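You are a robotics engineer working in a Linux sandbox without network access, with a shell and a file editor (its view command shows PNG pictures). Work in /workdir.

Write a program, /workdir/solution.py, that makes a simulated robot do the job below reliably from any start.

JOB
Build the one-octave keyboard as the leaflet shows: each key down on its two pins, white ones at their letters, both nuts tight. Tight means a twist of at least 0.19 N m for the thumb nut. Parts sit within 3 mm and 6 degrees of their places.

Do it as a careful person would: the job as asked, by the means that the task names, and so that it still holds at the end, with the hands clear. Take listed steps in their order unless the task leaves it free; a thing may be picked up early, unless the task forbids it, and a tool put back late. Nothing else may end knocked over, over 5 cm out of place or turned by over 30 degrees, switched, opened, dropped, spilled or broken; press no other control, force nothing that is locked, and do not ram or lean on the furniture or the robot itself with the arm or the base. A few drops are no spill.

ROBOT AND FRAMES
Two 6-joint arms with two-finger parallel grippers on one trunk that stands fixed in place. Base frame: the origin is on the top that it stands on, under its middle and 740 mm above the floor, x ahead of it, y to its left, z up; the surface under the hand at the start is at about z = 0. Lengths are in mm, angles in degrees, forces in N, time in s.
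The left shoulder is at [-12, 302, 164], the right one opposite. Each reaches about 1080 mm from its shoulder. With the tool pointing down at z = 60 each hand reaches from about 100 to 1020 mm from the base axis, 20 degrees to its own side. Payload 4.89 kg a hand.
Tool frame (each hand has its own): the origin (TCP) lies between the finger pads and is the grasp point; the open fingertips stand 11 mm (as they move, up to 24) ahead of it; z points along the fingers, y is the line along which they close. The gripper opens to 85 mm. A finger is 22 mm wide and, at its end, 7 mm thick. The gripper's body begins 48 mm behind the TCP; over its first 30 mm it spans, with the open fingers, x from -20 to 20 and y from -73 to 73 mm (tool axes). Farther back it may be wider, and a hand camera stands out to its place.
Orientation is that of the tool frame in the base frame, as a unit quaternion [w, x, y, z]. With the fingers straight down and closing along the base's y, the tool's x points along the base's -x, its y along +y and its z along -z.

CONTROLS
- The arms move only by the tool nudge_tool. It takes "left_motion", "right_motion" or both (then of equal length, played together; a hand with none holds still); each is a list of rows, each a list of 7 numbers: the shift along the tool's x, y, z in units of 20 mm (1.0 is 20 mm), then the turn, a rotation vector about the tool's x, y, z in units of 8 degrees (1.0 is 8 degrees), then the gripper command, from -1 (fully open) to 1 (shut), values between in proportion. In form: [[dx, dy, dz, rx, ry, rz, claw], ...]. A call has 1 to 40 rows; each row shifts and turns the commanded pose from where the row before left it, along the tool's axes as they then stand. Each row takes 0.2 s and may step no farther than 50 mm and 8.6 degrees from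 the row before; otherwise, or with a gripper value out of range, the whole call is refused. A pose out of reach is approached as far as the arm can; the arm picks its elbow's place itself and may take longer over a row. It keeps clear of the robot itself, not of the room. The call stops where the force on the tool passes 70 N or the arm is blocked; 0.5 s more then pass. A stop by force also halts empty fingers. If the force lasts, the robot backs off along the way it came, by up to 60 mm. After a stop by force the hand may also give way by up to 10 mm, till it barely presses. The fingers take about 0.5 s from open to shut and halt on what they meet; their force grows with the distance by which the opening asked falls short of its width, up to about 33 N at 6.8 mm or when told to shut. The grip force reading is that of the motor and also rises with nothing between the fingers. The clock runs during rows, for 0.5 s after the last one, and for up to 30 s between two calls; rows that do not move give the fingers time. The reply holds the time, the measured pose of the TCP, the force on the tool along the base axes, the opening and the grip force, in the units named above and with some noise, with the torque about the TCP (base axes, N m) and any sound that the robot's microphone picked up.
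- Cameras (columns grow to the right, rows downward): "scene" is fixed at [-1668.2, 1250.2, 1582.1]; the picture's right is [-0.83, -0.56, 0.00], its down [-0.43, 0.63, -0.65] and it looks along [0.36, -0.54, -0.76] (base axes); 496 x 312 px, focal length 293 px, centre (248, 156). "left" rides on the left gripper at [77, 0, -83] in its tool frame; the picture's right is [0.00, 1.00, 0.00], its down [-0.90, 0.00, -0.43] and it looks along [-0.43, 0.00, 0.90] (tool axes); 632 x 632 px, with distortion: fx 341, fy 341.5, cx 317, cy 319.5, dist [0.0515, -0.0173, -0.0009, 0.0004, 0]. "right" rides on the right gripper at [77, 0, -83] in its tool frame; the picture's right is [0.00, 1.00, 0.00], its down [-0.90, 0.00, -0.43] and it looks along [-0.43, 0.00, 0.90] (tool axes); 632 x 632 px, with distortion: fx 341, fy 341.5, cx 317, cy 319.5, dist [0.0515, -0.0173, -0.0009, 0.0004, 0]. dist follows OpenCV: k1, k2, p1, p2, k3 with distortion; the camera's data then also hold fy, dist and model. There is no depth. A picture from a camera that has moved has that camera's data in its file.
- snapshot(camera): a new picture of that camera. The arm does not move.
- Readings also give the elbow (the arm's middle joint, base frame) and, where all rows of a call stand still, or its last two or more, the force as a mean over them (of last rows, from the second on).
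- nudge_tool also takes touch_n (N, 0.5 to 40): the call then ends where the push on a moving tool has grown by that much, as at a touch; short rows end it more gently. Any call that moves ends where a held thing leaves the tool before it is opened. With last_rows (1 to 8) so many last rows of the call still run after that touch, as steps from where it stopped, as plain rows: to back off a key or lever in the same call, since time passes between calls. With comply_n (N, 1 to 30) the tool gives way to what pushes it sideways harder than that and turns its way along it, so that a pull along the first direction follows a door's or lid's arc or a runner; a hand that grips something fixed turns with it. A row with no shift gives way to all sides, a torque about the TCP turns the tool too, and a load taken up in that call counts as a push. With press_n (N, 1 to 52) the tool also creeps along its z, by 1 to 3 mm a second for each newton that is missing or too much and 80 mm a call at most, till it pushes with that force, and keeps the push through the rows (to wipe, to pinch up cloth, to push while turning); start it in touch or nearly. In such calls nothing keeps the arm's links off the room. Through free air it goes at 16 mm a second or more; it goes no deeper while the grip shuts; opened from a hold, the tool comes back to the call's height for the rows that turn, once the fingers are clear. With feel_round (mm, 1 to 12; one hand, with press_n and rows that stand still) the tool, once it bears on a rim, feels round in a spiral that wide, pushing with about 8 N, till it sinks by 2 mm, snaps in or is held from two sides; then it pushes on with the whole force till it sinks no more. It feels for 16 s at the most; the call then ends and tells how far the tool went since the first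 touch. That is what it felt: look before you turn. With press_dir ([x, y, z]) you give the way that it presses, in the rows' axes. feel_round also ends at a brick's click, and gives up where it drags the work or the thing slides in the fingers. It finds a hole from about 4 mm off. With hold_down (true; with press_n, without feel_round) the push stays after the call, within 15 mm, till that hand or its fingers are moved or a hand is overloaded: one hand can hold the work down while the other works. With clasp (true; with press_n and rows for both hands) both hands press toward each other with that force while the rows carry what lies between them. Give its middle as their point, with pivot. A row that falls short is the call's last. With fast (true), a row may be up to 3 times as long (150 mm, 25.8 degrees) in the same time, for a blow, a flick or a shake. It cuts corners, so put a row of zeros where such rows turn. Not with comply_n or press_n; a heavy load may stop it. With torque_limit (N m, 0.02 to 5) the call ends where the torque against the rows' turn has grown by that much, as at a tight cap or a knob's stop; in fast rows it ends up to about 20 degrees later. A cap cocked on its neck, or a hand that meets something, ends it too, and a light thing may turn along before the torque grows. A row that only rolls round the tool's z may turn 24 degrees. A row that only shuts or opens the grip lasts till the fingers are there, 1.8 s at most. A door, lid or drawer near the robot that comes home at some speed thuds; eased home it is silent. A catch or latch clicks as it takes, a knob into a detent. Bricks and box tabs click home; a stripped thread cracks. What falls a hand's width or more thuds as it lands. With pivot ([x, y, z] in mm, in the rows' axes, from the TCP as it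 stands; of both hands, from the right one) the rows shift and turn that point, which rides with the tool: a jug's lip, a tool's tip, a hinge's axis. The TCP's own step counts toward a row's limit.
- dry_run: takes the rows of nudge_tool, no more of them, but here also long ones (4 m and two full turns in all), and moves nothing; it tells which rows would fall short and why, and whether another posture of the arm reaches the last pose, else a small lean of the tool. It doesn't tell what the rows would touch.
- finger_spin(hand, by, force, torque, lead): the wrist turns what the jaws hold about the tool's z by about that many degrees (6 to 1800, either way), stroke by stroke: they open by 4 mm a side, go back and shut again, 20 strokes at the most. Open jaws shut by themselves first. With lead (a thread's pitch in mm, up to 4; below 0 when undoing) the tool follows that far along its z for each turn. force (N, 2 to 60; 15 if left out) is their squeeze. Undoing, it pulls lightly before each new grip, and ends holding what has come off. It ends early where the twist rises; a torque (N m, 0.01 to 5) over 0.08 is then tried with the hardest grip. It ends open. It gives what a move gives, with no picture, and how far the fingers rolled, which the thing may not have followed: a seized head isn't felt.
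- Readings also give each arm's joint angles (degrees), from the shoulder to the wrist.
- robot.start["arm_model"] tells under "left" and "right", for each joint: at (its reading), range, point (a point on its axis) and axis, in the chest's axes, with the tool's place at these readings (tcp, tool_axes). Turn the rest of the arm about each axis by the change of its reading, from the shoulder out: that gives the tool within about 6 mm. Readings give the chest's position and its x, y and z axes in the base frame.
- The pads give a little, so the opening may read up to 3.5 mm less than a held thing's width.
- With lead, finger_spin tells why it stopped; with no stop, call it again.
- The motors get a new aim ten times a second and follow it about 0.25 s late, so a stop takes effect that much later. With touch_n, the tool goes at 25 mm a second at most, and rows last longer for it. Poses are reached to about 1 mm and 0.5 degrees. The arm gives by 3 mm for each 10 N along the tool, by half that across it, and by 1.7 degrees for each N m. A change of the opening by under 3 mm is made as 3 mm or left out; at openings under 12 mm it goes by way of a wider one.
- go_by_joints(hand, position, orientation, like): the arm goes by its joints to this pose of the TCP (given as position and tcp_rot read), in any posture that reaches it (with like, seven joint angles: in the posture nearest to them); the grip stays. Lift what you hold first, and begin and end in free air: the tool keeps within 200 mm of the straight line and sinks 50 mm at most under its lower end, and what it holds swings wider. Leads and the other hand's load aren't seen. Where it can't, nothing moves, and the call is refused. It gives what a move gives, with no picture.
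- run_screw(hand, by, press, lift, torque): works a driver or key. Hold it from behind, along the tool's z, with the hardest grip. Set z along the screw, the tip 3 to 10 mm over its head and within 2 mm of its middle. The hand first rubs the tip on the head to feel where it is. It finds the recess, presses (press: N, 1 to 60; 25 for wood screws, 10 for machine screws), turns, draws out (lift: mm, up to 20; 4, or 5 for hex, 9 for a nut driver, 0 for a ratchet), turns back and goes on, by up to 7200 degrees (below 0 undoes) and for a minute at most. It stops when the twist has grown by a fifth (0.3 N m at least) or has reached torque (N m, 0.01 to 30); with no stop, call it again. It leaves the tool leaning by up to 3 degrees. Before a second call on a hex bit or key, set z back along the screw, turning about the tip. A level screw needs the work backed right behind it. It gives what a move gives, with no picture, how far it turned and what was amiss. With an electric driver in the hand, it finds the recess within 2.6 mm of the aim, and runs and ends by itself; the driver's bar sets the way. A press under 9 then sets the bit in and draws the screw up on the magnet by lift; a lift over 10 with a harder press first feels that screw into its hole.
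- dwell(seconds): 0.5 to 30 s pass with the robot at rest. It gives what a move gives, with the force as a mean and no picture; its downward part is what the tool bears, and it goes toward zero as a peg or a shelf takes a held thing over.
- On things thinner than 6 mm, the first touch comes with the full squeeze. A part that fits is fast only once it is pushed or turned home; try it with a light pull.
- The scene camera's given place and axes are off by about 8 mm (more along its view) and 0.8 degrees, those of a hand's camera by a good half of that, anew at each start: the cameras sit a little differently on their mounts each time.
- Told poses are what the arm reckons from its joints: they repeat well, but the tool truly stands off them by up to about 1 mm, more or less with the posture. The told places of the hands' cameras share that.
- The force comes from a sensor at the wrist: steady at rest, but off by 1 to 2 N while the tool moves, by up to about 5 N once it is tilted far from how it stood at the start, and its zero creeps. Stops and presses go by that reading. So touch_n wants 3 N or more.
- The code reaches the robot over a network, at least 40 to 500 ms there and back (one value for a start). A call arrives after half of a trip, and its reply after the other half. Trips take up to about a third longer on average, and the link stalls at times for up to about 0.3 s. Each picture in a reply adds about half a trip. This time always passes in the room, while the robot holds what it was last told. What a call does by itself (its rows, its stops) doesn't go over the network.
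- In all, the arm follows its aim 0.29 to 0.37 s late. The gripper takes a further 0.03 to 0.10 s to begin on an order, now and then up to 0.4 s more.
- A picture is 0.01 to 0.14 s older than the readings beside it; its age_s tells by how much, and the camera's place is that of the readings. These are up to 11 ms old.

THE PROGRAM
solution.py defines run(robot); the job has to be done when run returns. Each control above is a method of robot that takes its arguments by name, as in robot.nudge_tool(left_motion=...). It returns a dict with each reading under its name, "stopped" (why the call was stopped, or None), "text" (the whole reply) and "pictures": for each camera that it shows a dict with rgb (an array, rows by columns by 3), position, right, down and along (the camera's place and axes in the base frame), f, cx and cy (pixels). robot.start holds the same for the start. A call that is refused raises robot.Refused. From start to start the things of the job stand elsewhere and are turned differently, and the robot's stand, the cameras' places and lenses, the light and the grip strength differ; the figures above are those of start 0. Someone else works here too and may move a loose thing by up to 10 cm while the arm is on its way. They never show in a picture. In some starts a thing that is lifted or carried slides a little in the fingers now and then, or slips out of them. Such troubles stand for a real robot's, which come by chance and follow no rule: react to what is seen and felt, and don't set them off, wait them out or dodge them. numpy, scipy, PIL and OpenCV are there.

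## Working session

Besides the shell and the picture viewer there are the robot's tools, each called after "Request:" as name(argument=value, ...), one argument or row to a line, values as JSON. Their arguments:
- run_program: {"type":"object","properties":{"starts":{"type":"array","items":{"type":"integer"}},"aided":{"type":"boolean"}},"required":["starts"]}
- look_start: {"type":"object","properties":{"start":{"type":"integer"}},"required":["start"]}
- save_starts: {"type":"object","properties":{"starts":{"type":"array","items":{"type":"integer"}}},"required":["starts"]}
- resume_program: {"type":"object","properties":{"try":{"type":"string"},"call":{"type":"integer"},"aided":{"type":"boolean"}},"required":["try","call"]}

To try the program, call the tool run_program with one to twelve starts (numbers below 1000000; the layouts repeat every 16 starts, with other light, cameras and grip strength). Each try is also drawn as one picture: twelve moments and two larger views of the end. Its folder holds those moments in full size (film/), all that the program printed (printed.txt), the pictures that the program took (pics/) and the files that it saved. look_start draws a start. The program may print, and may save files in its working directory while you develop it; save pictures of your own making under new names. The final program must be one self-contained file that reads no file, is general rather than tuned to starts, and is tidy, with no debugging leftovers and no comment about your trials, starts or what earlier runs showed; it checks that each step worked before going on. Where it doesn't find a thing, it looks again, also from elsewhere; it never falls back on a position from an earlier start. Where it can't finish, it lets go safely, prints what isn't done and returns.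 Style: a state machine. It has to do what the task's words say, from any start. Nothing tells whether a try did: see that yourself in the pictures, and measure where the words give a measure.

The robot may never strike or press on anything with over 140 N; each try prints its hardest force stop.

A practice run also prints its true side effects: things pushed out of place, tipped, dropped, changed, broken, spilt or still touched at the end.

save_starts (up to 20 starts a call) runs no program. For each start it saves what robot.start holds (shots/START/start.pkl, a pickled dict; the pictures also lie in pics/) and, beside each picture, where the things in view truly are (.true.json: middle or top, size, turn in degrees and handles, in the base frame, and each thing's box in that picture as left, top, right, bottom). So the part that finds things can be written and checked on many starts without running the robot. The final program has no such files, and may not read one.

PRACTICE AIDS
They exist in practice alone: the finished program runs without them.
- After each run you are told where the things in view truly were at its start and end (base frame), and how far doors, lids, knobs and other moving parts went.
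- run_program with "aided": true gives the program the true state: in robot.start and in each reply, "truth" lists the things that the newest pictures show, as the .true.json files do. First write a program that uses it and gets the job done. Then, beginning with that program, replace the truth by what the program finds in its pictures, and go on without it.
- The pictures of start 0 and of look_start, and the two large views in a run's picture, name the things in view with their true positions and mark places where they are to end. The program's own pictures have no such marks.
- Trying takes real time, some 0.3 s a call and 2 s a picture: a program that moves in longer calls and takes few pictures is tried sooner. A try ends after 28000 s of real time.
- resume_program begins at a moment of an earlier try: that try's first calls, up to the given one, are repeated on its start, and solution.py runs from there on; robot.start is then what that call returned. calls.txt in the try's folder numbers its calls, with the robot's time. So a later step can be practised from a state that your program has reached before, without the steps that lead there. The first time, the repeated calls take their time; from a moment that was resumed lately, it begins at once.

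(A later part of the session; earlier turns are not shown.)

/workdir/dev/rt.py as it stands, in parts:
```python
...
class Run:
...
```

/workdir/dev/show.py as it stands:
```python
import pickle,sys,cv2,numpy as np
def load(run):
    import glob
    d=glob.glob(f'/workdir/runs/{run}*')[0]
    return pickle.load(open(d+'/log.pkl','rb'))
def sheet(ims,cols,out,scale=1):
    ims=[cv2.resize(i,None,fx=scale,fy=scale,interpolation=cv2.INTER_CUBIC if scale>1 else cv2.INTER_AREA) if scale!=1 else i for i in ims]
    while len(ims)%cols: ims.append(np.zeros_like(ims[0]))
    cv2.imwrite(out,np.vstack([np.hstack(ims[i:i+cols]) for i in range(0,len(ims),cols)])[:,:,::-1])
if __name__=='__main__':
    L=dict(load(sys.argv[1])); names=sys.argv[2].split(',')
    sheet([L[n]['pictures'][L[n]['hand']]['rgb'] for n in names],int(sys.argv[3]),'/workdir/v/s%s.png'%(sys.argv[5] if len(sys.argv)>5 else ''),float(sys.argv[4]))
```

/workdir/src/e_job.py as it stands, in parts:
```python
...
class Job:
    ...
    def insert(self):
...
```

```bash
cd /workdir && cat src/e_job.py; cat dev/hook.py dev/build.sh dev/rt.py
```

```text
# ---------------------------------------------------------------- the job

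SEATED = (1.5, 1.5, 8, 1, 4, 1)


class Seat:
    """A place on the frame and the kind of part that goes there. Its guides' tips are at height entry."""

    def __init__(self, name, kind, place, entry):
        self.name, self.kind, self.pose, self.entry = name, kind, place, entry
        self.filled = self.done = False
        self.tries = 0


def leaflet_order():
    return ([Seat("the felt rail", "felt rail", pose(PEG_X, 0, BOARD_Z, 90), PEG_Z)]
            + [Seat(f"the key {note} sharp", "sharp", pose(0, y, KEY_Z), PIN_Z) for note, y in zip("CDFGA", SHARP_Y)]
            + [Seat(f"the key {note}", note, pose(0, TAIL_Y[note], KEY_Z), PIN_Z) for note in NOTES]
            + [Seat("the stop rail", "stop rail", pose(STUD_X, 0, POST_Z, 90), STUD_Z)]
            + [Seat(f"the {name} nut", "nut", pose(STUD_X, side * STUD_Y, RAIL_Z), STUD_Z)
               for name, side in (("left", 1), ("right", -1))])


def grips(kind):
    """Ways to hold a part, as tool poses in its frame, each with a cost."""
    if kind == "nut":
        tips, spots, turns = 3.0, {0: 0}, {turn: 0 for turn in range(-150, 181, 30)}
    elif kind.endswith("rail"):
        tips, spots, turns = 3.0, {12: 0, -12: 0, 40: 15, -40: 15, 70: 40, -70: 40}, {0: 0, 180: 0}
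    else:
        tips, spots, turns = 3.0 if kind == "sharp" else 7.0, {62: 0, 78: 10, 40: 12, 22: 20, 95: 30}, {0: 0, 180: 30}
    reach = fingertip(SHAPES[kind].width)
    for (x, x_cost), (turn, turn_cost), tilt in itertools.product(spots.items(), turns.items(), (0, 12, -12, 24, -24)):
        if kind.endswith("rail") and (x > 0) != (turn == 180):     # the camera is to see a hole
            continue
        corner = 11 * abs(np.sin(np.radians(tilt))) * (tips < 6)
        yield x_cost + turn_cost + 3 * abs(tilt), pose(x, 0, tips + corner, turn, tilt) @ pose(z=reach) @ DOWN


def finger_gap(tool, opening, things):
    points = apply(tool, hand_points(opening))
    return min([box_gaps(thing, points).min() for thing in things if norm(thing.middle - tool[:3, 3]) < 330] + [50])


class Job:
    def __init__(self, robot):
        self.rig = Rig(robot)
        self.frame = None
        self.loose = []
        self.seats = leaflet_order()
        self.seat = self.arm = self.part = self.grip = self.goal = None

    # -- what is known of the room

    def built(self):
        return [self.frame] + [Thing(seat.kind, self.frame.pose @ seat.pose) for seat in self.seats if seat.filled]

    def look_down_at(self, x, y, z, arms=None):
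        """A picture from as near to this place as a hand can come with ease."""
        options = [(self.rig.strain(arm, tool) + 0.5 * np.hypot(dx, dy) + 0.05 * norm(tool[:3, 3] - arm.base), i, tool)
                   for i, arm in enumerate(self.rig.arms) if arms is None or arm in arms
                   for dx, dy in itertools.product(range(-100, 101, 50), range(-200, 201, 50))
                   for tool in [pose(x + dx, y + dy, z) @ DOWN]]
        _, i, tool = min(options, key=lambda option: option[0])
        arm = self.rig.arms[i]
        arm.opening = LOOK_OPENING
        self.rig.travel(arm, tool)
        return arm.look()

    def note_parts(self, view):
        """Brings the list of loose parts up to date with a picture."""
        built = self.built()
        seen = find_parts(view, built)
        for old in self.loose:
            same = [new for new in seen if overlap(new, old) or overlap(old, new)]
            quality, share = support([view], old, built)
            if not same and (share < 0.6 or quality > 0.45):
                seen.append(old)
            elif same and same[0].kind == "key" and apart(same[0].pose, old.pose) < 15 and old.kind in (*NOTES, "sharp"):
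                same[0].kind = old.kind
        self.loose = seen

    def scan(self, x, y, z=320):
        view = self.look_down_at(x, y, z)
        self.note_parts(view)
        for side, known in self.rig.edge.items():
            self.rig.edge[side] = table_edge(view, side, known, [self.frame])
        log("scan", x, y, [*map(int, self.rig.edge.values())], " ".join("%s(%d,%d)" % (p.kind, *p.middle[:2]) for p in self.loose))

    def calibrate(self, arm):
        """Finds the true mount of an arm's camera from four views of the frame."""
        centre = apply(self.frame.pose, (-15, 0, 0))
        out = centre[:2] - arm.base[:2]
        x, y = arm.base[:2] + out * min(1.0, 800 / norm(out))
        views = []
        for dx, dy, z, yaw in ((-20, 0, 160, 0), (-10, -20, 160, 70), (75, 0, 130, 0), (-10, 20, 160, -70)):
            tools = [pose(x + dx, y + dy, z, yaw * share) @ DOWN for share in (1, 0.7, 0.4)]
            arm.opening = 60
            self.rig.travel(arm, min(tools, key=lambda tool: self.rig.strain(arm, tool)))
            views.append(arm.look())
        frame = Thing("frame", self.frame.pose)
        quality, _ = fit(views, frame, reaches=(22, 15, 10, 6, 4, 2.5, 2), calibrate=True)
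        log("calibrated", arm.name, quality, to_step(arm.mount), frame.pose[:3, 3], yaw_of(frame.pose))
        if quality < 0.75:
            arm.mount[:] = np.eye(4)
            raise Trouble("the frame is not where it was seen")
        self.frame = frame

    # -- planning

    def seat_poses(self, seat, part, grip):
        """The poses in which a part held like this may go onto its seat."""
        place = self.frame.pose @ seat.pose
        if part.kind == "nut":
            return [place @ pose(yaw=-yaw_of(grip) + turn) for turn in (0, 60, -60)]
        return [place, place @ pose(yaw=180)] if part.kind.endswith("rail") else [place]

    @staticmethod
    def let_go_pose(kind, place, grip):
        """Where a part is when it is let go. A white key leans nose down, with the fingers over its neighbours."""
        if kind not in NOTES:
            return place
        place = place @ pose(pitch=-2.5)
        lowest = apply(place @ grip, hand_points(12))[:, 2].min()
        return raised(place, max(0.0, KEY_Z + 17.5 - lowest))

    def plans(self, seat):
        """Ways to fill a seat, the best first: cost, arm, part, grip and the part's goal."""
        options = []
        for part in (part for part in self.loose if part.kind == seat.kind):
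            others = [thing for thing in self.built() + self.loose if thing is not part]
            opening = part.shape.opening
            for cost, grip in grips(part.kind):
                tool = part.pose @ grip
                gap = finger_gap(tool, opening, others)
                if gap < 0.5:
                    continue
                for arm in self.rig.arms:
                    picking = cost + 8 * max(0, 5 - gap) + self.rig.strain(arm, tool) + 0.1 * norm(part.middle - arm.base)
                    for place in self.seat_poses(seat, part, grip) if picking < 1000 else ():
                        end = self.let_go_pose(part.kind, place, grip) @ grip
                        total = (picking + self.rig.strain(arm, end) + 0.1 * norm(end[:3, 3] - arm.base)
                                 + 0.05 * abs(wrap(yaw_of(end) - yaw_of(tool))) + 0.05 * abs(yaw_of(end)))
                        if total < 1000 and finger_gap(end, opening, [self.frame]) > 2:
                            options.append((total, arm, part, grip, place))
        return sorted(options, key=lambda option: option[0])

    def feasible(self, arm, part, grip, place):
        tool, load = part.pose @ grip, Thing(part.kind, inv(grip))
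        try:
            path = self.rig.way(arm, arm.aim, tool)
            path += self.rig.way(arm, tool, self.let_go_pose(part.kind, place, grip) @ grip, load)
        except Trouble:
            return False
        return arm.can_follow(path)

    # -- states; each returns the next one

    def survey(self):
        right, left = self.rig.arms
        best = 0.0
        for x, y in ((330, -280), (330, -100), (330, -460), (330, 100), (230, -200), (450, -200)):
            frame, quality = find_frame(self.look_down_at(x, y, 320, None if y > 0 else [right]))
            log("frame", quality, frame and frame.pose[:3, 3])
            if quality > best:
                self.frame, best = frame, quality
            if best > 0.75:
                break
        if best < 0.55:
            raise Trouble("the frame was not found")
        self.calibrate(right)
        y = self.frame.pose[1, 3]
        for dy in (-180, -360):
            self.scan(310, y + dy)
        self.calibrate(left)
        for x, y in ((310, y + 200), (310, y + 380)):
            self.scan(x, y)
        return self.choose

    def choose(self):
        self.seat = next((seat for seat in self.seats if not seat.done), None)
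        if self.seat is None:
            return self.finish
        log("=====", self.seat.name, self.rig.readings["time"]); save_state(self)
        self.seat.tries += 1
        if self.seat.tries > 5:
            return None
        if self.seat.filled:
            return self.tighten
        return self.plan if any(part.kind == self.seat.kind for part in self.loose) else self.search

    def search(self):
        y = self.frame.pose[1, 3]
        unknown = [apply(part.pose, (-70, 0, 0))[:2] for part in self.loose if part.kind == "key"]
        spots = [(x, y + dy) for x in (330, 200) for dy in (0, -200, 200, -400, 400)]
        near = [(200, -150), (200, 100)]
        for x, y in near + spots if self.seat.kind not in (*NOTES, "sharp") else unknown + spots:
            self.scan(x, y)
            if any(part.kind == self.seat.kind for part in self.loose):
                return self.plan
        self.seat.tries += 3
        raise Trouble("it was not found")

    def plan(self):
        for cost, arm, part, grip, place in self.plans(self.seat)[:20]:
            log("plan", round(cost), arm.name, part.middle, to_step(grip @ DOWN))
            self.rig.park(self.rig.other(arm))
            arm.opening = part.shape.opening
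            if self.feasible(arm, part, grip, place):
                self.arm, self.part, self.grip = arm, part, grip
                self.goal = inv(self.frame.pose) @ place
                return self.pick
        raise Trouble("no hand can take it")

    def pick(self):
        arm, part, grip = self.arm, self.part, self.grip
        tool = part.pose @ grip
        self.rig.travel(arm, raised(tool, 40 - arm.points(tool)[:, 2].min()))
        view = arm.look()
        before = part.pose
        quality, share = fit([view], part, self.built(), reaches=(14, 8, 4, 2.5))
        log("pre-grasp", quality, share, to_step(inv(before) @ part.pose))
        self.loose.remove(part)
        if quality < 0.65 or apart(part.pose, before) > 10:
            self.scan(*apply(before, part.shape.middle)[:2])
            raise Trouble("it is not where it was seen")
        tool = part.pose @ grip
        if not arm.move(raised(tool, 24), tool, step=6, touch_n=6):
            raise Trouble("the fingers met something")
        arm.set_opening(0)
        arm.load = Thing(part.kind, inv(grip))
        log("width", arm.width, "miss", to_step(inv(tool) @ arm.tool))
        if not arm.holds():
            arm.let_go()
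            raise Trouble("the fingers did not close on it")
        arm.move(arm.lifted(arm.aim, arm.load))
        return self.carry

    def carry(self):
        arm, seat = self.arm, self.seat
        end = self.let_go_pose(seat.kind, self.frame.pose @ self.goal, self.grip)
        self.rig.travel(arm, arm.lifted(end @ self.grip, arm.load))
        view = arm.look()
        held = Thing(seat.kind, view.tool @ arm.load.pose, held=True)
        quality, _ = fit([view], held, freedom=IN_HAND, reaches=(10, 5, 3))
        slide = to_step(self.grip @ inv(view.tool) @ held.pose)
        log("in hand", quality, slide, arm.width)
        if not is_steady(view, held) or quality < 0.55 or norm(slide[:2]) > 3.5:
            raise Trouble("it has slid in the fingers")
        arm.load.pose = inv(view.tool) @ held.pose
        before = self.frame.pose
        quality, share = fit([view], self.frame, [held, *self.built()[1:], *self.loose], (1, 1, 0.01, 0.01, 0.01, 0.3), (8, 5, 3, 2))
        log("frame", quality, share, to_step(inv(before) @ self.frame.pose))
        return self.insert

    def insert(self):
        arm, seat = self.arm, self.seat
        grip = inv(arm.load.pose)
        end = self.let_go_pose(seat.kind, self.frame.pose @ self.goal, grip)
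        arm.settle(raised(end, max(seat.entry + 5 - end[2, 3], 27 * (seat.kind in NOTES))) @ grip)
        arm.move(raised(end, -3 * (seat.kind == "nut")) @ grip, step=4, touch_n=8)
        view = arm.look()
        held = Thing(seat.kind, view.tool @ arm.load.pose, held=True)
        off = to_step(inv(end) @ held.pose)
        log("down", off, self.rig.readings[arm.name + "_force"], self.rig.readings[arm.name + "_ft_torque"])
        if seat.kind == "nut":
            seat.filled = True
            return self.tighten
        if not is_steady(view, held) or off[2] > 6:
            arm.move(raised(arm.aim, 35), step=8)
            raise Trouble("it did not go onto its guides")
        seat.filled = True
        arm.let_go()
        return self.check

    def set_down(self):
        """Puts the held part back where it was taken from."""
        arm = self.arm
        tool = self.part.pose @ inv(arm.load.pose)
        self.rig.travel(arm, raised(tool, 30))
        arm.move(raised(tool, 12), tool, step=4, touch_n=5)
        arm.let_go()
        arm.move(arm.lifted(arm.aim))
        self.loose.append(self.part)
        return self.choose

    def check(self):
        arm, seat = self.arm, self.seat
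        arm.move(arm.lifted(raised(arm.aim, 110)))
        view = arm.look()
        part = Thing(seat.kind, self.frame.pose @ seat.pose)
        others = [thing for thing in self.built() if apart(thing.pose, part.pose) > 1e-6]
        quality, share = fit([view], part, others, SEATED, (6, 4, 2.5))
        log("check", quality, share, to_step(inv(self.frame.pose @ seat.pose) @ part.pose))
        seat.done = True
        return self.choose

    def tighten(self):
        arm, seat = self.arm, self.seat
        arm.load = None
        for _ in range(5):
            reply = self.rig.call("finger_spin", hand=arm.name, by=1800, force=15, torque=0.3, lead=1.0)
            log({k: v for k, v in reply.items() if not k.startswith(("left", "right", "chest", "text"))}, arm.tool[:3, 3], arm.width)
            if reply["stopped"]:
                break
        arm.opening, arm.aim = arm.width, arm.tool
        arm.move(arm.lifted(raised(arm.tool, 40)))
        arm.look()
        seat.done = True
        return self.choose

    def recover(self):
        arm = self.arm
        if arm and arm.holds():
            return self.set_down
        if arm and arm.load:
            log("DROPPED at", arm.tool[:3, 3], arm.width)
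            arm.look()
            arm.let_go()
            self.scan(*arm.tool[:2, 3])
        return self.choose

    def finish(self):
        self.look_down_at(*self.frame.middle[:2], 200)
        for arm in self.rig.arms:
            self.rig.park(arm)

    def run(self):
        state = self.survey
        state = resumed(self) or state
        for _ in range(300):
            try:
                state = state()
            except Trouble as trouble:
                log("TROUBLE", trouble)
                state = self.recover if self.seat else None
            if state is None:
                break
        for seat in self.seats:
            if not seat.done:
                print("Not done:", seat.name)
                break


def run(robot):
    Job(robot).run()


# ---- development hook
import pickle as _pickle, time as _time
np.set_printoptions(suppress=True, linewidth=200, precision=2)
_calls = []
_out = open("log.txt", "w")


def log(*a):
    print(len(_calls), *[round(float(x), 2) if isinstance(x, (float, np.floating)) else x for x in a], file=_out, flush=True)


_states = {}
_RESUME = None


def save_state(job):
    _states[len(_calls)] = dict(frame=job.frame.pose.tolist(), loose=[(p.kind, p.pose.tolist()) for p in job.loose], edge={k: float(v) for k, v in job.rig.edge.items()},
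                                mounts=[a.mount.tolist() for a in job.rig.arms], seats=[(s.filled, s.done) for s in job.seats], model=job.rig.robot.start["arm_model"])
    _pickle.dump(_states, open("states.pkl", "wb"))


def resumed(job):
    s = _RESUME
    if s:
        job.frame = Thing("frame", np.array(s["frame"])); job.loose = [Thing(k, np.array(p)) for k, p in s["loose"]]; job.rig.edge = s["edge"]
        for a, m in zip(job.rig.arms, s["mounts"]): a.mount[:] = m
        for seat, (f, d) in zip(job.seats, s["seats"]): seat.filled, seat.done = f, d
        return job.choose


class _Spy:
    def __init__(self, robot):
        self._r = robot; self.start = robot.start; self.Refused = robot.Refused
        if _RESUME: self.start = {"arm_model": _RESUME["model"], **robot.start}

    def __getattr__(self, name):
        def call(**kw):
            r = getattr(self._r, name)(**kw)
            _calls.append((name, kw, {k: ({c: {a: b for a, b in p.items() if a != "rgb"} for c, p in v.items()} if k == "pictures" else v) for k, v in r.items()}))
            return r
        return call


_run = run


def run(robot):
    t = _time.process_time()
    try:
        _run(_Spy(robot))
    except BaseException:
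        import traceback; log(traceback.format_exc()); print("CRASH", traceback.format_exc()[-300:])
    finally:
        log("cpu", _time.process_time() - t)
        _pickle.dump(({k: v for k, v in robot.start.items() if k != "pictures"}, _calls), open("calls.pkl", "wb"))
cd /workdir; cat src/[a-e]_*.py dev/hook.py $1 > solution.py; python3 -m pyflakes solution.py 2>/dev/null | head
import sys,pickle,glob,time,re,os
sys.path.insert(0,'/workdir/dev')
from show import sheet
exec(''.join(open(f).read() for f in sorted(glob.glob('/workdir/src/[a-e]_*.py'))))
np.set_printoptions(suppress=True,linewidth=200,precision=2)
log=lambda *a:None
def tool(rep,h):
    T=pose(*rep[h+'_position']); q=rep[h+'_tcp_rot']; T[:3,:3]=Rotation.from_quat([*q[1:],q[0]]).as_matrix(); return T
class Run:
    def __init__(s,name):
        s.d=sorted(glob.glob(f'/workdir/runs/{name}*'))[0]; s.start,s.calls=pickle.load(open(s.d+'/calls.pkl','rb')); s.mount={'left':np.eye(4),'right':np.eye(4)}; s.frame={}
        s.log=open(s.d+'/log.txt').read()
        for h,m,f,y in re.findall(r'calibrated (\w+) \S+ \[(.*?)\] \[(.*?)\] (\S+)',s.log): s.mount[h]=from_step(np.array(m.split(),float)); s.frame[h]=pose(*map(float,f.split()),float(y))
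        s.pics=sorted(f for f in glob.glob(s.d+'/pics/*.png') if not os.path.basename(f).startswith('000'))
        s.snaps=[i+1 for i,c in enumerate(s.calls) if c[0]=='snapshot']
    def readings(s,n):
        return next((c[2] for c in s.calls[:n][::-1] if 'time' in c[2] and 'left_position' in c[2]),s.start)
    def view(s,n):
        c=s.calls[n-1]; h=c[1]['camera']; p=dict(c[2]['pictures'][h]); p['rgb']=cv2.imread(s.pics[s.snaps.index(n)])[:,:,::-1]; r=s.readings(n)
        return View(p,tool(r,h),r[h+'_gripper_width'],s.mount[h])
def draw(v,things,sc=1.,others=(),mask=True):
    im=v.rgb.astype(np.uint8).copy()
    if mask: im[v.free<.5]=im[v.free<.5]*.8+(0,0,40)
    im=cv2.resize(im,None,fx=sc,fy=sc,interpolation=cv2.INTER_CUBIC)
    for t in things:
        m=Match(v,t,[o for o in others if o is not t],2.5)
        if len(m.points):
            for u,ok in zip((v.project(apply(t.pose,m.points))+.5)*sc-.5,m.found&(abs(m.offset)<1.3)): cv2.circle(im,tuple(int(x*16) for x in u),16,(0,255,255) if ok else (255,0,255),-1,cv2.LINE_AA,4)
    return im
def truth(r,n,name=None,near=None):
    T=r.calls[n-1][2].get('truth') or []
    T=[t for t in T if (name is None or name in t['name'])]
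    if near is not None: T=sorted(T,key=lambda t:norm(np.array(t['centre'])-near))[:1]
    return [(t['name'],t['centre'],t['yaw'],t['tilt'],t['foot_top_z']) for t in T]
if __name__=='__main__':
    r=Run(sys.argv[1]); ns=[int(a) for a in sys.argv[2].split(',')]
    sheet([draw(r.view(n),[],mask=False) for n in ns],min(3,len(ns)),'/workdir/v/s1.png',float(sys.argv[3]) if len(sys.argv)>3 else 1)
```

View /workdir/start0/pics/000_scene.png

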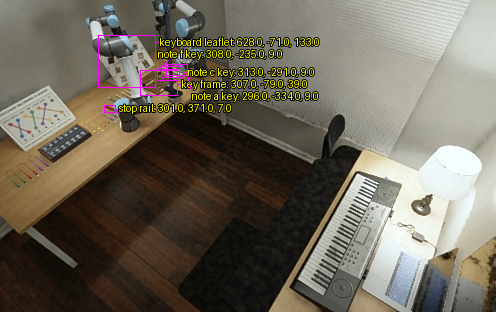

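```bash
cd /workdir && ls runs/015_start3 runs/015_start3/film; cat runs/015_start3/log.txt | cut -c1-220 | head -150; cat dev/show.py dev/vt.py
```

```text
runs/015_start3:
calls.pkl
calls.txt
film
film.png
log.txt
pics
printed.txt
solution.py
states.pkl

runs/015_start3/film:
00_0s.png
01_26s.png
02_64s.png
03_88s.png
04_111s.png
05_159s.png
06_199s.png
07_281s.png
08_349s.png
09_433s.png
10_683s.png
11_731s.png
3 frame 0.87 [ 365.8  -192.34    0.  ]
11 calibrated right 0.95 [ 1.18  2.42 -4.42 -0.12  0.23 -0.4 ] [ 366.71 -189.59   -0.  ] 1.71
13 scan 310 -369.59 [731, 580] E(323,-485) C(331,-399) A(322,-438) B(267,-541) F(313,-344) D(301,-595) key(372,-664)
15 scan 310 -549.59 [731, 580] A(321,-439) D(301,-595) C(330,-399) F(313,-344) B(267,-542) E(322,-485) G(345,-671)
24 calibrated left 0.97 [ 2.08  3.29 -9.61 -0.17 -0.16 -0.25] [ 365.22 -189.07    0.  ] 1.72
26 scan 310 10.41 [731, 580] sharp(366,101) felt rail(251,190) stop rail(398,266) nut(144,83) sharp(350,137) sharp(348,57) sharp(304,-19) sharp(360,27) F(313,-342) A(321,-439) D(301,-595) C(330,-399) B(267,-542) E(322,-4
28 scan 310 190.41 [731, 580] sharp(348,57) sharp(361,27) felt rail(251,190) nut(144,84) sharp(305,-19) sharp(350,138) stop rail(398,266) sharp(367,101) F(313,-342) A(321,-439) D(301,-595) C(330,-399) B(267,-542) E(322,-
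28 ===== the felt rail 49.9
28 plan 116 left [251.43 190.93   7.  ] [ 12.     0.    27.39   0.    -0.   180.  ]
29 dry 39 every row is in reach
31 pre-grasp 1.0 1.0 [-1.11 -0.37 -0.   -0.   -0.   -0.  ]
33 width 18.0 miss [-0.4  -0.35 -0.11  0.22  0.24  0.14]
36 in hand 0.9 [-0.   -0.45 -0.    0.    0.    0.05] 18.0
36   steady [1.   1.   1.   0.75] [-0.79 -0.35  0.16 -0.46]
36 frame 0.74 0.33 [-0.45 -0.27  0.    0.   -0.    0.01]
37   miss [ 0.2   0.17  0.19  0.16 -0.16  0.06]
39 down [ 0.13 -0.17  0.2   0.24 -0.08  0.1 ] [0.4, -0.7, 2.3] [0.21, -0.01, -0.01]
39   steady [1. 1. 1. 1.] [0.32 1.57 1.03 1.14]
42 check 0.96 0.95 [ 0.22 -0.19  0.51  0.01 -0.5  -0.2 ]
42 ===== the key C sharp 74.2
42 plan 98 right [305.11 -19.04  14.5 ] [62.   0.  27.5  0.  -0.   0. ]
44 dry 21 every row is in reach
46 pre-grasp 0.84 0.86 [ 0.24 -0.89 -0.    0.    0.   -0.04]
48 width 11.6 miss [-0.99  0.51  0.6   0.25 -0.33 -0.06]
51 in hand 0.93 [-1.15  0.11  0.    0.   -0.    0.16] 11.6
51   steady [1. 1. 1. 1. 1. 1.] [-0.06 -1.51 -0.23 -0.02  0.09  0.16]
51 frame 0.99 0.3 [ 1.78  0.14 -0.    0.    0.    0.04]
52   miss [-0.2   0.42  0.39  0.12  0.11  0.23]
54 down [ 0.4  -0.01 -0.75 -0.12 -0.23 -0.12] [-0.5, 0.7, -1.2] [-0.12, -0.07, 0.0]
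54   steady [0.67 1.   1.   0.86 1.   1.  ] [-1.51 -1.09  0.62  0.38 -0.16  0.99]
57 check 0.91 0.88 [ 0.36  0.02 -0.99  0.01 -0.54 -0.16]
57 ===== the key D sharp 98.8
57 plan 109 right [367.02 101.95  14.5 ] [62.   0.  27.5  0.  -0.   0. ]
58 dry 16 every row is in reach
60 pre-grasp 0.92 0.88 [ 0.56 -0.33 -0.    0.    0.   -0.22]
62 width 11.6 miss [ 0.27 -0.02 -0.2  -0.23  0.23  0.03]
63 stopped: stopped in row 3 (right hand): the held thing left the tool; the commanded pose is now the measured one
63 TROUBLE the right arm was stopped: stopped in row 3 (right hand): the held thing left the tool; the commanded pose is now the measured one
63 DROPPED at [408.  100.7 132.6] 0.0
68 scan 408.1 100.7 [731, 580] stop rail(398,266) sharp(350,137) sharp(360,27) key(381,102) sharp(348,57) nut(144,84) F(313,-342) A(321,-439) D(301,-595) C(330,-399) B(267,-542) E(322,-485) G(345,-671)
68 ===== the key D sharp 117.3
68 plan 111 right [350.28 137.71  14.5 ] [62.   0.  27.5  0.  -0.   0. ]
70 dry 27 every row is in reach
72 pre-grasp 0.88 0.88 [ 0.83  0.02 -0.    0.    0.    0.  ]
74 width 11.6 miss [-0.42  0.37  0.1  -0.   -0.   -0.  ]
77 in hand 0.85 [ 0.02  0.26 -0.   -0.    0.    0.14] 11.6
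77   steady [1.   1.   0.75 1.   1.   1.  ] [-0.21 -1.95  0.11 -0.1  -0.12 -0.21]
77 frame 0.94 0.31 [ 0.22 -0.39 -0.    0.    0.   -0.04]
78   miss [ 0.26  0.1   0.29  0.   -0.12  0.1 ]
80 down [ 0.14  0.05  0.25 -0.11  0.22  0.35] [-0.8, 0.0, 0.4] [0.02, -0.19, -0.02]
80   steady [1.   0.83 1.   1.   1.   1.  ] [-1.99 -2.55  1.1   1.22 -1.53 -1.25]
83 check 0.9 0.9 [-0.12 -0.32 -1.13  0.05 -0.54  0.32]
83 ===== the key F sharp 142.3
83 plan 120 right [348.52  57.21  14.5 ] [22.   0.  27.5  0.  -0.   0. ]
84 dry 16 every row is in reach
86 pre-grasp 0.89 1.0 [ 1.52  0.06 -0.    0.    0.    0.21]
88 width 11.6 miss [ 0.14 -0.55 -0.2  -0.23 -0.23  0.07]
91 in hand 0.73 [-0.23  0.01 -0.    0.    0.    0.14] 11.6
91   steady [1.   1.   1.   0.89 0.83] [-1.98 -0.15  0.87  0.03  0.08]
91 frame 0.92 0.37 [-0.06 -0.17 -0.   -0.   -0.   -0.02]
92   miss [-0.39 -0.02 -0.1   0.23 -0.    0.19]
94 down [ 0.14 -0.25  0.26 -0.23 -0.12 -0.19] [-0.2, 0.4, -0.9] [-0.07, -0.06, 0.0]
94   steady [1. 1. 1. 1. 1.] [-0.51  0.26 -0.23 -0.16 -0.06]
97 check 0.87 0.93 [ 0.05 -0.05  0.15  0.01  0.62 -0.24]
97 ===== the key G sharp 160.8
97 plan 99 right [360.66  27.45  14.5 ] [62.   0.  27.5  0.  -0.   0. ]
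98 dry 16 every row is in reach
100 pre-grasp 0.85 0.88 [ 0.72 -0.7  -0.    0.    0.    0.09]
102 width 11.6 miss [ 0.38 -0.44  0.3   0.11  0.23 -0.3 ]
105 in hand 0.81 [ 0.22 -0.07  0.   -0.   -0.   -0.01] 11.6
105   steady [0.83 1.   1.   0.92 1.   1.  ] [-2.27 -0.51 -0.04 -0.    0.17  1.24]
105 frame 0.92 0.27 [-0.03 -0.17 -0.   -0.    0.   -0.05]
106   miss [-0.12  0.24  0.29 -0.12  0.22 -0.05]
108 down [ 0.12  0.44 -0.15  0.12  0.22  0.05] [-0.1, 0.3, -0.5] [-0.04, -0.01, -0.01]
108   steady [1. 1. 1. 1. 1. 1.] [-0.47  0.07  0.8  -0.54  0.47  1.35]
111 check 0.87 0.9 [ 0.22  0.21  0.04 -0.03 -0.15  0.1 ]
111 ===== the key A sharp 178.8
114 scan 290.46 102.49 [731, 580] stop rail(398,266) nut(144,83) sharp(381,102) F(313,-342) A(321,-439) D(301,-595) C(330,-399) B(267,-542) E(322,-485) G(345,-671)
114 plan 105 right [381.58 102.06  14.5 ] [62.   0.  27.5  0.  -0.   0. ]
116 dry 27 every row is in reach
118 pre-grasp 0.88 0.86 [ 1.13 -0.16 -0.    0.    0.   -0.06]
120 width 11.6 miss [-0.89 -0.17 -0.8  -0.   -0.23  0.19]
123 in hand 0.76 [-0.9  -0.16 -0.    0.    0.    0.16] 11.6
123   steady [1. 1. 1. 1. 1. 1.] [-1.04 -1.61  0.23 -0.13 -0.22 -1.91]
123 frame 0.87 0.21 [-0.09 -0.09 -0.   -0.    0.   -0.01]
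124   miss [-0.1  -0.35 -0.31 -0.11 -0.12  0.11]
126 down [ 0.76 -0.09  0.48  0.11 -0.12 -0.11] [-0.4, -0.6, 0.0] [0.08, -0.08, -0.01]
126   steady [1. 1. 1. 1. 1. 0.] [ 0.66 -1.3   0.34  0.05 -0.46 -3.2 ]
127 TROUBLE it did not go onto its guides
128 stopped: stopped in row 15 (right hand): the held thing left the tool; the commanded pose is now the measured one
128 TROUBLE the right arm was stopped: stopped in row 15 (right hand): the held thing left the tool; the commanded pose is now the measured one
128 DROPPED at [423.3 101.8  55.3] 0.0
134 scan 423.2 101.7 [731, 580] stop rail(398,266) sharp(382,101) nut(144,83) F(313,-342) A(321,-439) D(301,-595) C(330,-399) B(267,-542) E(322,-485) G(345,-671)
134 ===== the key A sharp 220.6
134 plan 105 right [382.01 101.22  14.5 ] [62.   0.  27.5  0.  -0.   0. ]
136 dry 27 every row is in reach
138 pre-grasp 0.9 0.88 [ 0.54  0.06 -0.   -0.    0.    0.1 ]
140 width 11.6 miss [ 0.84 -0.7   1.4   0.11 -0.   -0.04]
143 in hand 0.74 [ 1.27  0.35  0.   -0.   -0.    0.11] 11.6
143   steady [1. 1. 1. 1. 1. 1.] [-1.87 -0.49  0.38  0.13  0.33  2.21]
143 frame 0.88 0.21 [-0.08  0.09 -0.   -0.    0.    0.04]
144   miss [-0.42  0.33  0.59 -0.11 -0.01  0.08]
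146 down [ 0.58  0.08  0.08  0.11 -0.13  0.38] [-0.7, 0.4, -1.0] [-0.04, -0.12, -0.04]
146   steady [1. 1. 1. 1. 1. 1.] [ 0.86 -0.59 -0.13  0.72 -0.23  2.66]
149 check 0.91 0.9 [-0.05 -0.52  1.45  0.05  0.38  0.23]
149 ===== the key C 245.0
149 plan 80 right [ 330.89 -399.57    9.  ] [62.    0.   31.49  0.   -0.    0.  ]
150 dry 15 every row is in reach
152 pre-grasp 1.0 0.71 [ 0.52  0.76 -0.    0.    0.   -0.01]
154 width 12.9 miss [-0.31 -0.3  -0.11  0.23  0.11 -0.07]
155 stopped: stopped in row 3 (right hand): the held thing left the tool; the commanded pose is now the measured one
155 TROUBLE the right arm was stopped: stopped in row 3 (right hand): the held thing left the tool; the commanded pose is now the measured one
155 DROPPED at [ 399.1 -395.3  136.4] 0.0
159 scan 399.2 -395.3 [731, 580] C(340,-395) E(323,-485) B(267,-541) A(322,-438) D(301,-595) G(345,-670) F(313,-344) stop rail(398,266) nut(144,83)
159 ===== the key C 256.9
159 plan 81 right [ 340.56 -395.53    9.  ] [62.    0.   31.49  0.   -0.    0.  ]
160 dry 16 every row is in reach
162 pre-grasp 1.0 0.71 [ 0.3   0.1  -0.    0.    0.    0.03]
164 width 12.9 miss [ 0.4   0.11 -0.31  0.23  0.    0.12]
167 in hand 1.0 [ 0.47  0.23 -0.    0.   -0.    0.08] 12.9
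167   steady [1. 1. 1. 1. 1. 1.] [-0.23 -0.46 -0.19 -0.05  0.06  0.1 ]
167 frame 0.97 0.18 [ 0.08  0.72 -0.    0.    0.    0.07]
168   miss [-0.52 -0.15 -0.42  0.04 -0.03 -0.04]
170 down [ 0.12 -0.   -0.19 -0.04 -0.03  0.04] [-0.6, -0.3, -0.8] [0.05, -0.1, -0.01]
170   steady [1. 1. 1. 1. 1. 1.] [ 0.98 -1.72  0.52 -1.14 -1.02 -0.64]
173 check 0.95 0.73 [ 0.91 -0.6  -3.62  0.1  -1.54  0.14]
173 ===== the key D 276.2
173 plan 81 right [ 301.9  -595.34    9.  ] [62.    0.   31.49  0.   -0.    0.  ]
174 dry 26 every row is in reach
176 pre-grasp 1.0 0.71 [-0.31 -0.33 -0.    0.    0.   -0.05]
178 width 12.9 miss [-0.21  0.35  1.29 -0.12  0.11  0.06]
181 in hand 0.85 [ 0.16 -0.05  0.    0.   -0.    0.02] 12.9
181   steady [1. 1. 1. 1. 1. 1.] [ 0.15 -0.37 -0.25  0.46  2.26  0.15]
181 frame 0.97 0.23 [ 0.07 -0.16 -0.    0.    0.   -0.02]
182   miss [-0.13 -0.12  0.36 -0.07 -0.15 -0.12]
184 down [ 0.22 -0.51 -0.22  0.07 -0.15  0.12] [-0.5, 0.2, -1.4] [-0.03, -0.09, -0.01]
184   steady [1.   1.   0.92 1.   1.   1.  ] [-0.81  1.16 -0.75  1.23  1.44 -1.49]
187 check 0.95 0.73 [ 0.39 -0.32 -0.58  0.05 -0.35  0.19]
187 ===== the key E 295.6
187 plan 77 right [ 323.58 -485.04    9.  ] [62.    0.   31.49  0.   -0.    0.  ]
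188 dry 20 every row is in reach
190 pre-grasp 0.99 0.71 [-0.13 -0.06 -0.    0.    0.   -0.01]
192 width 12.9 miss [ 0.48  0.02 -0.31  0.34  0.23 -0.  ]
195 in hand 1.0 [ 0.51  0.14 -0.    0.    0.    0.08] 12.9
195   steady [1. 1. 1. 1. 1. 1.] [-0.26 -0.96 -0.09  0.03 -0.4   0.2 ]
195 frame 0.95 0.24 [ 0.05 -0.14 -0.    0.    0.   -0.03]
196   miss [-1.19 -0.22 -0.19  0.15  0.09 -0.1 ]
197   miss [ 0.24 -0.38  0.34  0.15  0.09 -0.1 ]
199 down [ 0.22  0.65  2.05  0.42  0.76 -0.49] [0.8, -0.5, 1.5] [0.06, 0.33, 0.01]
199   steady [1.  1.  1.  1.  0.5 1. ] [ 1.17 -0.54  0.14 -0.46 -2.49  0.94]
import pickle,sys,cv2,numpy as np
def load(run):
    import glob
    d=glob.glob(f'/workdir/runs/{run}*')[0]
    return pickle.load(open(d+'/log.pkl','rb'))
def sheet(ims,cols,out,scale=1):
    ims=[cv2.resize(i,None,fx=scale,fy=scale,interpolation=cv2.INTER_CUBIC if scale>1 else cv2.INTER_AREA) if scale!=1 else i for i in ims]
    while len(ims)%cols: ims.append(np.zeros_like(ims[0]))
    cv2.imwrite(out,np.vstack([np.hstack(ims[i:i+cols]) for i in range(0,len(ims),cols)])[:,:,::-1])
if __name__=='__main__':
    L=dict(load(sys.argv[1])); names=sys.argv[2].split(',')
    sheet([L[n]['pictures'][L[n]['hand']]['rgb'] for n in names],int(sys.argv[3]),'/workdir/v/s%s.png'%(sys.argv[5] if len(sys.argv)>5 else ''),float(sys.argv[4]))
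import sys,pickle,glob,time
sys.path.insert(0,'/workdir/dev')
from show import load,sheet
exec(''.join(open(f).read() for f in sorted(glob.glob('/workdir/src/[abc]_*.py'))))
np.set_printoptions(suppress=True,linewidth=200,precision=2)
def tool(rep,h):
    T=pose(*rep[h+'_position']); q=rep[h+'_tcp_rot']; T[:3,:3]=Rotation.from_quat([*q[1:],q[0]]).as_matrix(); return T
def mkview(rep,mount,h=None):
    h=h or rep['hand']; return View(rep['pictures'][h],tool(rep,h),rep[h+'_gripper_width'],mount)
def draw(v,things,sc=1.,others=()):
    im=v.rgb.astype(np.uint8).copy(); im[v.free<.5]=im[v.free<.5]*.7+(0,0,60)
    im=cv2.resize(im,None,fx=sc,fy=sc,interpolation=cv2.INTER_CUBIC)
    for t in things:
        m=Match(v,t,[o for o in others if o is not t],2.5)
        if len(m.points):
            for u,ok in zip((v.project(apply(t.pose,m.points))+.5)*sc-.5,m.found&(abs(m.offset)<1.3)): cv2.circle(im,tuple(int(x*16) for x in u),14,(0,255,255) if ok else (255,0,255),-1,cv2.LINE_AA,4)
        u=v.project(t.middle)*sc
        if abs(u).max()<3000: cv2.putText(im,t.kind,(int(u[0]),int(u[1])),0,.5,(0,0,255),2)
    return im
```

```bash
cd /workdir && grep -n "=====\|DROP\|TROUBLE\|scan" runs/015_start0/log.txt | cut -c1-150 | tail -40; sed -n 150,260p runs/015_start3/log.txt | cut -c1-200
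```

```text
7:28 scan 310 302.06 [628, 643] sharp(333,154) felt rail(383,296) nut(191,84) nut(202,216) stop rail(300,370) sharp(338,87) sharp(343,189) sharp(349,1
8:28 ===== the felt rail 43.7
21:43 ===== the key C sharp 63.7
33:57 ===== the key D sharp 83.3
40:65 TROUBLE it has slid in the fingers
42:69 ===== the key D sharp 103.0
56:85 ===== the key F sharp 122.3
67:97 TROUBLE it did not go onto its guides
68:101 ===== the key F sharp 146.8
82:117 ===== the key G sharp 165.5
93:130 TROUBLE it did not go onto its guides
94:134 ===== the key G sharp 195.1
106:147 TROUBLE it did not go onto its guides
107:151 ===== the key G sharp 219.2
119:165 ===== the key A sharp 235.0
131:179 ===== the key C 251.7
138:187 TROUBLE it has slid in the fingers
139:191 ===== the key C 269.4
151:205 ===== the key D 284.8
155:210 scan 296.39 -500.06 [628, 643] G(271,-548) D(359,-487) E(375,-374) B(382,-436) A(295,-333) F(307,-234) nut(191,84) nut(202,216) stop rail(300,
156:210 TROUBLE it is not where it was seen
157:210 ===== the key D 292.0
169:224 ===== the key E 310.6
183:240 ===== the key F 329.7
189:247 TROUBLE the right arm was stopped: stopped in row 1 (right hand): the held thing left the tool; the commanded pose is now the measured one
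190:247 DROPPED at [ 408.  -214.9  137.2] 0.0
191:251 scan 408.1 -214.5 [628, 643] B(382,-436) A(295,-333) G(271,-548) nut(191,84) nut(202,216) stop rail(300,370)
192:251 ===== the key F 341.0
193:253 scan 330 -77.86 [628, 643] A(295,-333) nut(189,85) key(319,-219) B(382,-436) G(271,-548) nut(202,216) stop rail(300,370)
194:255 scan 330 -277.86 [628, 643] A(295,-333) B(382,-436) G(271,-548) nut(189,85) key(319,-219) nut(202,216) stop rail(300,370)
195:258 scan 330 122.14 [628, 643] nut(201,216) nut(190,83) key(363,-220) A(295,-333) B(382,-436) G(271,-548) stop rail(300,370)
196:261 scan 330 -477.86 [628, 643] G(271,-548) B(382,-436) A(296,-333) sharp(319,-217) nut(201,216) nut(190,83) stop rail(300,370)
197:264 scan 330 322.14 [628, 663] nut(191,84) nut(202,216) stop rail(300,370) G(271,-548) B(382,-436) A(296,-333) sharp(319,-217)
198:267 scan 200 -77.86 [628, 663] A(295,-333) nut(189,86) nut(201,218) B(382,-436) stop rail(300,370) G(271,-548)
199:269 scan 200 -277.86 [628, 663] G(271,-548) B(382,-436) A(295,-333) nut(189,86) nut(201,218) stop rail(300,370)
200:272 scan 200 122.14 [628, 663] stop rail(300,370) nut(201,216) nut(190,84) key(256,-225) G(271,-548) B(382,-436) A(295,-333)
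201:275 scan 200 -477.86 [630, 663] G(271,-548) stop rail(300,370) nut(201,216) nut(190,84) B(382,-436)
202:278 scan 200 322.14 [630, 663] nut(191,85) stop rail(300,370) G(271,-548) B(382,-436)
203:278 TROUBLE it was not found
204:278 ===== the key F 395.7
199   steady [1.  1.  1.  1.  0.5 1. ] [ 1.17 -0.54  0.14 -0.46 -2.49  0.94]
202 check 1.0 0.73 [-0.58 -0.95  4.86  0.22  2.25 -0.22]
202 ===== the key F 315.0
202 plan 86 right [ 313.95 -344.31    9.  ] [40.   0.  31.5  0.  -0.   0. ]
203 dry 13 every row is in reach
205 pre-grasp 0.99 0.77 [ 0.2   0.17 -0.    0.    0.   -0.02]
207 width 12.2 miss [-0.25  0.09  0.7  -0.   -0.23 -0.11]
210 in hand 0.62 [-1.39  0.1  -0.   -0.   -0.   -0.05] 11.9
210   steady [1.   0.27 0.92 1.   0.25 1.  ] [-0.19 -2.53  0.09  0.27  4.   -0.03]
210 TROUBLE it has slid in the fingers
212 stopped: stopped in row 8 (right hand): the force on the tool changed by as much as was asked; the commanded pose now lies on the row's line, as far along as the tool got
214 ===== the key F 333.0
214 plan 88 right [ 314.15 -344.14    9.  ] [40.   0.  31.5  0.  -0.   0. ]
215 dry 9 every row is in reach
217 pre-grasp 0.99 0.77 [-0.2  -0.27 -0.   -0.    0.    0.13]
219 width 11.9 miss [-0.45  0.37  0.4   0.34 -0.    0.14]
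222 in hand 0.77 [-0.44 -0.14  0.    0.   -0.    0.12] 11.9
222   steady [1.   0.73 1.   1.   1.   1.  ] [-0.06 -0.56 -0.22  0.04  1.55 -0.08]
222 frame 0.96 0.25 [-0.06  0.05 -0.   -0.    0.    0.01]
223   miss [ 0.41  0.06 -0.56  0.04 -0.15 -0.01]
225 down [ 0.62 -0.39  1.72 -0.04 -0.15  0.01] [-2.1, -2.1, 4.3] [0.08, 0.02, -0.01]
225   steady [1. 1. 1. 1. 1. 1.] [-1.33  0.9  -1.09  0.6   0.06  0.02]
228 check 1.0 0.77 [ 0.63  0.29 -3.17 -0.04 -1.36 -0.05]
228 ===== the key G 349.0
228 plan 87 right [ 345.99 -670.56    9.  ] [62.   0.  31.5  0.  -0.   0. ]
229 dry 25 every row is in reach
231 pre-grasp 1.0 0.69 [-0.64 -0.18 -0.   -0.    0.    0.02]
233 width 12.2 miss [-0.21 -0.12  0.1  -0.02  0.23  0.08]
236 in hand 0.87 [ 0.5   0.04  0.    0.   -0.    0.22] 12.2
236   steady [1.   1.   0.92 0.8  0.75 1.  ] [ 0.14 -0.05 -0.24 -0.08  0.8  -0.01]
236 frame 0.93 0.22 [ 0.12 -0.08 -0.   -0.    0.   -0.07]
237   miss [-0.35  0.15 -0.63  0.16 -0.49 -0.18]
238   miss [-0.41 -0.75 -0.23 -0.3   0.08 -0.06]
239   miss [-0.12  0.36  0.26 -0.3   0.08 -0.06]
241 down [ 0.16  0.1   0.41 -0.16 -0.03  0.07] [0.4, 0.5, -0.4] [-0.06, 0.0, 0.0]
241   steady [1.   1.   1.   1.   1.   0.75] [ 0.18 -0.57  0.54 -0.47 -1.35 -2.68]
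244 check 0.98 0.71 [ 0.64 -0.22 -3.08  0.05 -1.28  0.14]
244 ===== the key A 370.6
244 plan 73 right [ 322.03 -438.83    9.  ] [62.   0.  31.5  0.  -0.   0. ]
245 dry 15 every row is in reach
247 pre-grasp 1.0 0.71 [ 0.11  0.05 -0.   -0.    0.   -0.02]
249 width 12.2 miss [ 0.05 -0.12 -0.2  -0.    0.11 -0.05]
252 in hand 0.98 [ 0.24 -0.13 -0.    0.    0.   -0.  ] 11.9
252   steady [1. 1. 1. 1. 1. 1.] [-0.04 -0.51 -0.24  0.12 -0.94  0.19]
252 frame 0.99 0.18 [-0.16 -0.36 -0.   -0.    0.    0.01]
253   miss [-0.85 -0.08 -0.41  0.16 -0.26  0.28]
254   miss [-0.46 -0.17 -0.63  0.14  0.2  -0.29]
255   miss [-0.31 -0.27  0.37  0.14  0.2  -0.29]
257 down [-0.32  0.27 -0.06  0.42  0.08 -0.18] [-0.5, -0.3, -0.9] [0.01, -0.1, 0.02]
257   steady [1. 1. 1. 1. 1. 1.] [-1.14  0.79 -0.91  0.78 -1.21  0.69]
260 check 1.0 0.72 [-0.24  0.46 -0.92 -0.04 -0.46 -0.05]
260 ===== the key B 390.2
260 plan 70 right [ 267.83 -541.82    9.  ] [62.   0.  31.5  0.  -0.   0. ]
261 dry 19 every row is in reach
263 pre-grasp 0.98 0.69 [-0.36 -0.41 -0.   -0.    0.   -0.05]
265 width 12.2 miss [-0.49 -0.6  -0.3   0.11  0.23 -0.12]
268 in hand 0.94 [-0.43 -0.09 -0.    0.    0.   -0.03] 12.2
268   steady [1.   1.   0.91 0.82 1.   1.  ] [-0.15 -0.42 -0.09  0.   -0.27  0.18]
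268 frame 0.84 0.13 [-0.1  -0.33  0.   -0.    0.    0.05]
269   miss [-0.13  0.05 -0.34 -0.08 -0.15 -0.21]
271 down [ 0.52 -0.24 -0.31  0.08 -0.03  0.21] [-1.0, -0.6, -1.1] [0.08, -0.17, -0.02]
271   steady [1. 1. 1. 1. 1. 1.] [-2.2   2.03 -1.81  1.5  -0.6  -0.03]
274 check 1.0 0.75 [ 0.52 -0.15 -0.48  0.   -0.22  0.07]
274 ===== the stop rail 408.3
274 plan 118 left [398.54 266.03   7.  ] [-12.     0.    27.24   0.    -0.     0.  ]
276 dry 26 every row is in reach
278 pre-grasp 0.92 1.0 [-0.19  0.27  0.    0.    0.    0.06]
280 width 22.1 miss [ 0.22  0.68  0.14  0.   -0.    0.03]
283 in hand 0.86 [-0.86  0.01 -0.    0.   -0.   -0.06] 22.1
283   steady [0.96 1.   1.  ] [-0.26 -0.29 -0.18]
283 frame 0.65 0.12 [-0.11  1.16 -0.    0.   -0.   -0.02]
284   miss [-0.02  0.54  0.04 -0.09 -0.25 -0.03]
285 stopped: stopped in row 4 (left hand): the force on the tool changed by as much as was asked; the commanded pose now lies on the row's line, as far along as the tool got
286 down [ 0.12  0.28 25.12  0.09 -0.25  0.03] [0.3, -0.6, 1.1] [0.0, 0.04, 0.02]
286   steady [0.88 1.   1.  ] [-1.04  0.18 -2.22]
287 TROUBLE it did not go onto its guides
291 ===== the stop rail 438.1
291 plan 118 left [398.34 266.29   7.  ] [-12.     0.    27.24   0.    -0.     0.  ]
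292 dry 17 every row is in reach
294 pre-grasp 0.92 1.0 [ 1.08  0.3  -0.    0.    0.    0.15]
296 width 22.1 miss [ 0.02  0.13  0.14 -0.11 -0.12 -0.17]
299 in hand 0.86 [-1.01  0.35 -0.    0.   -0.   -0.08] 22.1
299   steady [1. 1. 1.] [-0.27 -0.43 -0.1 ]
299 frame 0.87 0.11 [-1.18 -0.02 -0.    0.   -0.    0.  ]
300   miss [ 0.82  0.08 -1.06  0.15  0.    0.16]
301   miss [ 0.72 -0.03 -0.56  0.15  0.    0.16]
302   miss [ 0.31  0.16 -0.96  0.15  0.   -0.33]
304 down [-0.07  0.52  0.7   0.42 -0.09 -0.16] [0.5, -1.2, 1.6] [0.07, 0.03, 0.02]
304   steady [0.73 1.   0.  ] [ 0.73 -0.87 -3.25]
305 TROUBLE it did not go onto its guides
309 ===== the stop rail 467.0
309 plan 118 left [399.4  266.66   7.  ] [-12.     0.    27.24   0.    -0.     0.  ]
310 dry 17 every row is in reach
312 pre-grasp 0.93 1.0 [ 0.62 -0.05 -0.    0.    0.    0.22]
314 width 22.1 miss [-0.14 -0.23 -0.16 -0.13  0.34  0.05]
316 stopped: stopped in row 3 (left hand): the held thing left the tool; the commanded pose is now the measured one
316 TROUBLE the left arm was stopped: stopped in row 3 (left hand): the held thing left the tool; the commanded pose is now the measured one
316 DROPPED at [389.7 176.3 132.4] 0.0
320 scan 389.8 176.3 [731, 580] stop rail(400,244) nut(144,83)
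320 ===== the stop rail 479.2
320 plan 119 left [400.51 244.39   7.  ] [-12.     0.    27.24   0.    -0.     0.  ]
321 dry 21 every row is in reach
323 pre-grasp 0.92 1.0 [-0.09  0.11 -0.    0.    0.   -0.02]
325 width 22.1 miss [-0.38  0.25 -0.36  0.12 -0.11 -0.19]
328 in hand 0.89 [-0.01  0.04 -0.    0.   -0.   -0.17] 22.1
328   steady [1. 1. 1.] [-0.27 -0.47 -0.17]
328 frame 0.79 0.12 [-0.2  -0.08  0.    0.   -0.   -0.  ]
329   miss [-0.22  0.39  0.04  0.15  0.    0.17]
331 down [ 0.16  0.15  1.09 -0.23 -0.08 -0.17] [-0.1, -0.3, 1.1] [-0.05, -0.04, 0.03]
331   steady [0.96 1.   1.  ] [-0.46  0.19  0.91]
334 check 0.94 0.96 [ 0.79 -0.47  0.45  0.06  0.26 -0.22]
```

```bash
cd /workdir/dev && python3 rt.py 015_start3 13,26,167,170,173,76 0.8 2>&1 | tail -3; python3 - <<'E'
import sys; sys.path.insert(0,'/workdir/dev')
from rt import *
r=Run('015_start3'); print(r.snaps); r=Run('015_start0'); print(r.snaps)
E
```

```text
    c=s.calls[n-1]; h=c[1]['camera']; p=dict(c[2]['pictures'][h]); p['rgb']=cv2.imread(s.pics[s.snaps.index(n)])[:,:,::-1]; r=s.readings(n)
                      ~~~~^^^^^^^^^^
KeyError: 'camera'
[3, 5, 7, 9, 11, 13, 15, 18, 20, 22, 24, 26, 28, 31, 36, 39, 42, 46, 51, 54, 57, 60, 64, 68, 72, 77, 80, 83, 86, 91, 94, 97, 100, 105, 108, 111, 114, 118, 123, 126, 129, 134, 138, 143, 146, 149, 152, 156, 159, 162, 167, 170, 173, 176, 181, 184, 187, 190, 195, 199, 202, 205, 210, 217, 222, 225, 228, 231, 236, 241, 244, 247, 252, 257, 260, 263, 268, 271, 274, 278, 283, 286, 294, 299, 304, 312, 317, 320, 323, 328, 331, 334, 338, 343, 346, 351, 353, 356, 361, 365, 368, 370]
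[3, 5, 7, 9, 11, 13, 15, 18, 20, 22, 24, 26, 28, 31, 36, 40, 43, 46, 51, 54, 57, 60, 65, 72, 77, 82, 85, 88, 93, 96, 104, 109, 114, 117, 121, 126, 129, 137, 142, 146, 154, 159, 162, 165, 168, 173, 176, 179, 182, 187, 194, 199, 202, 205, 208, 210, 213, 218, 221, 224, 227, 232, 237, 240, 243, 248, 251, 253, 255, 258, 261, 264, 267, 269, 272, 275, 278]
```

```bash
cd /workdir/dev && python3 rt.py 015_start0 251,255,269,237,240,28 0.8
```

```text
(no output)
```

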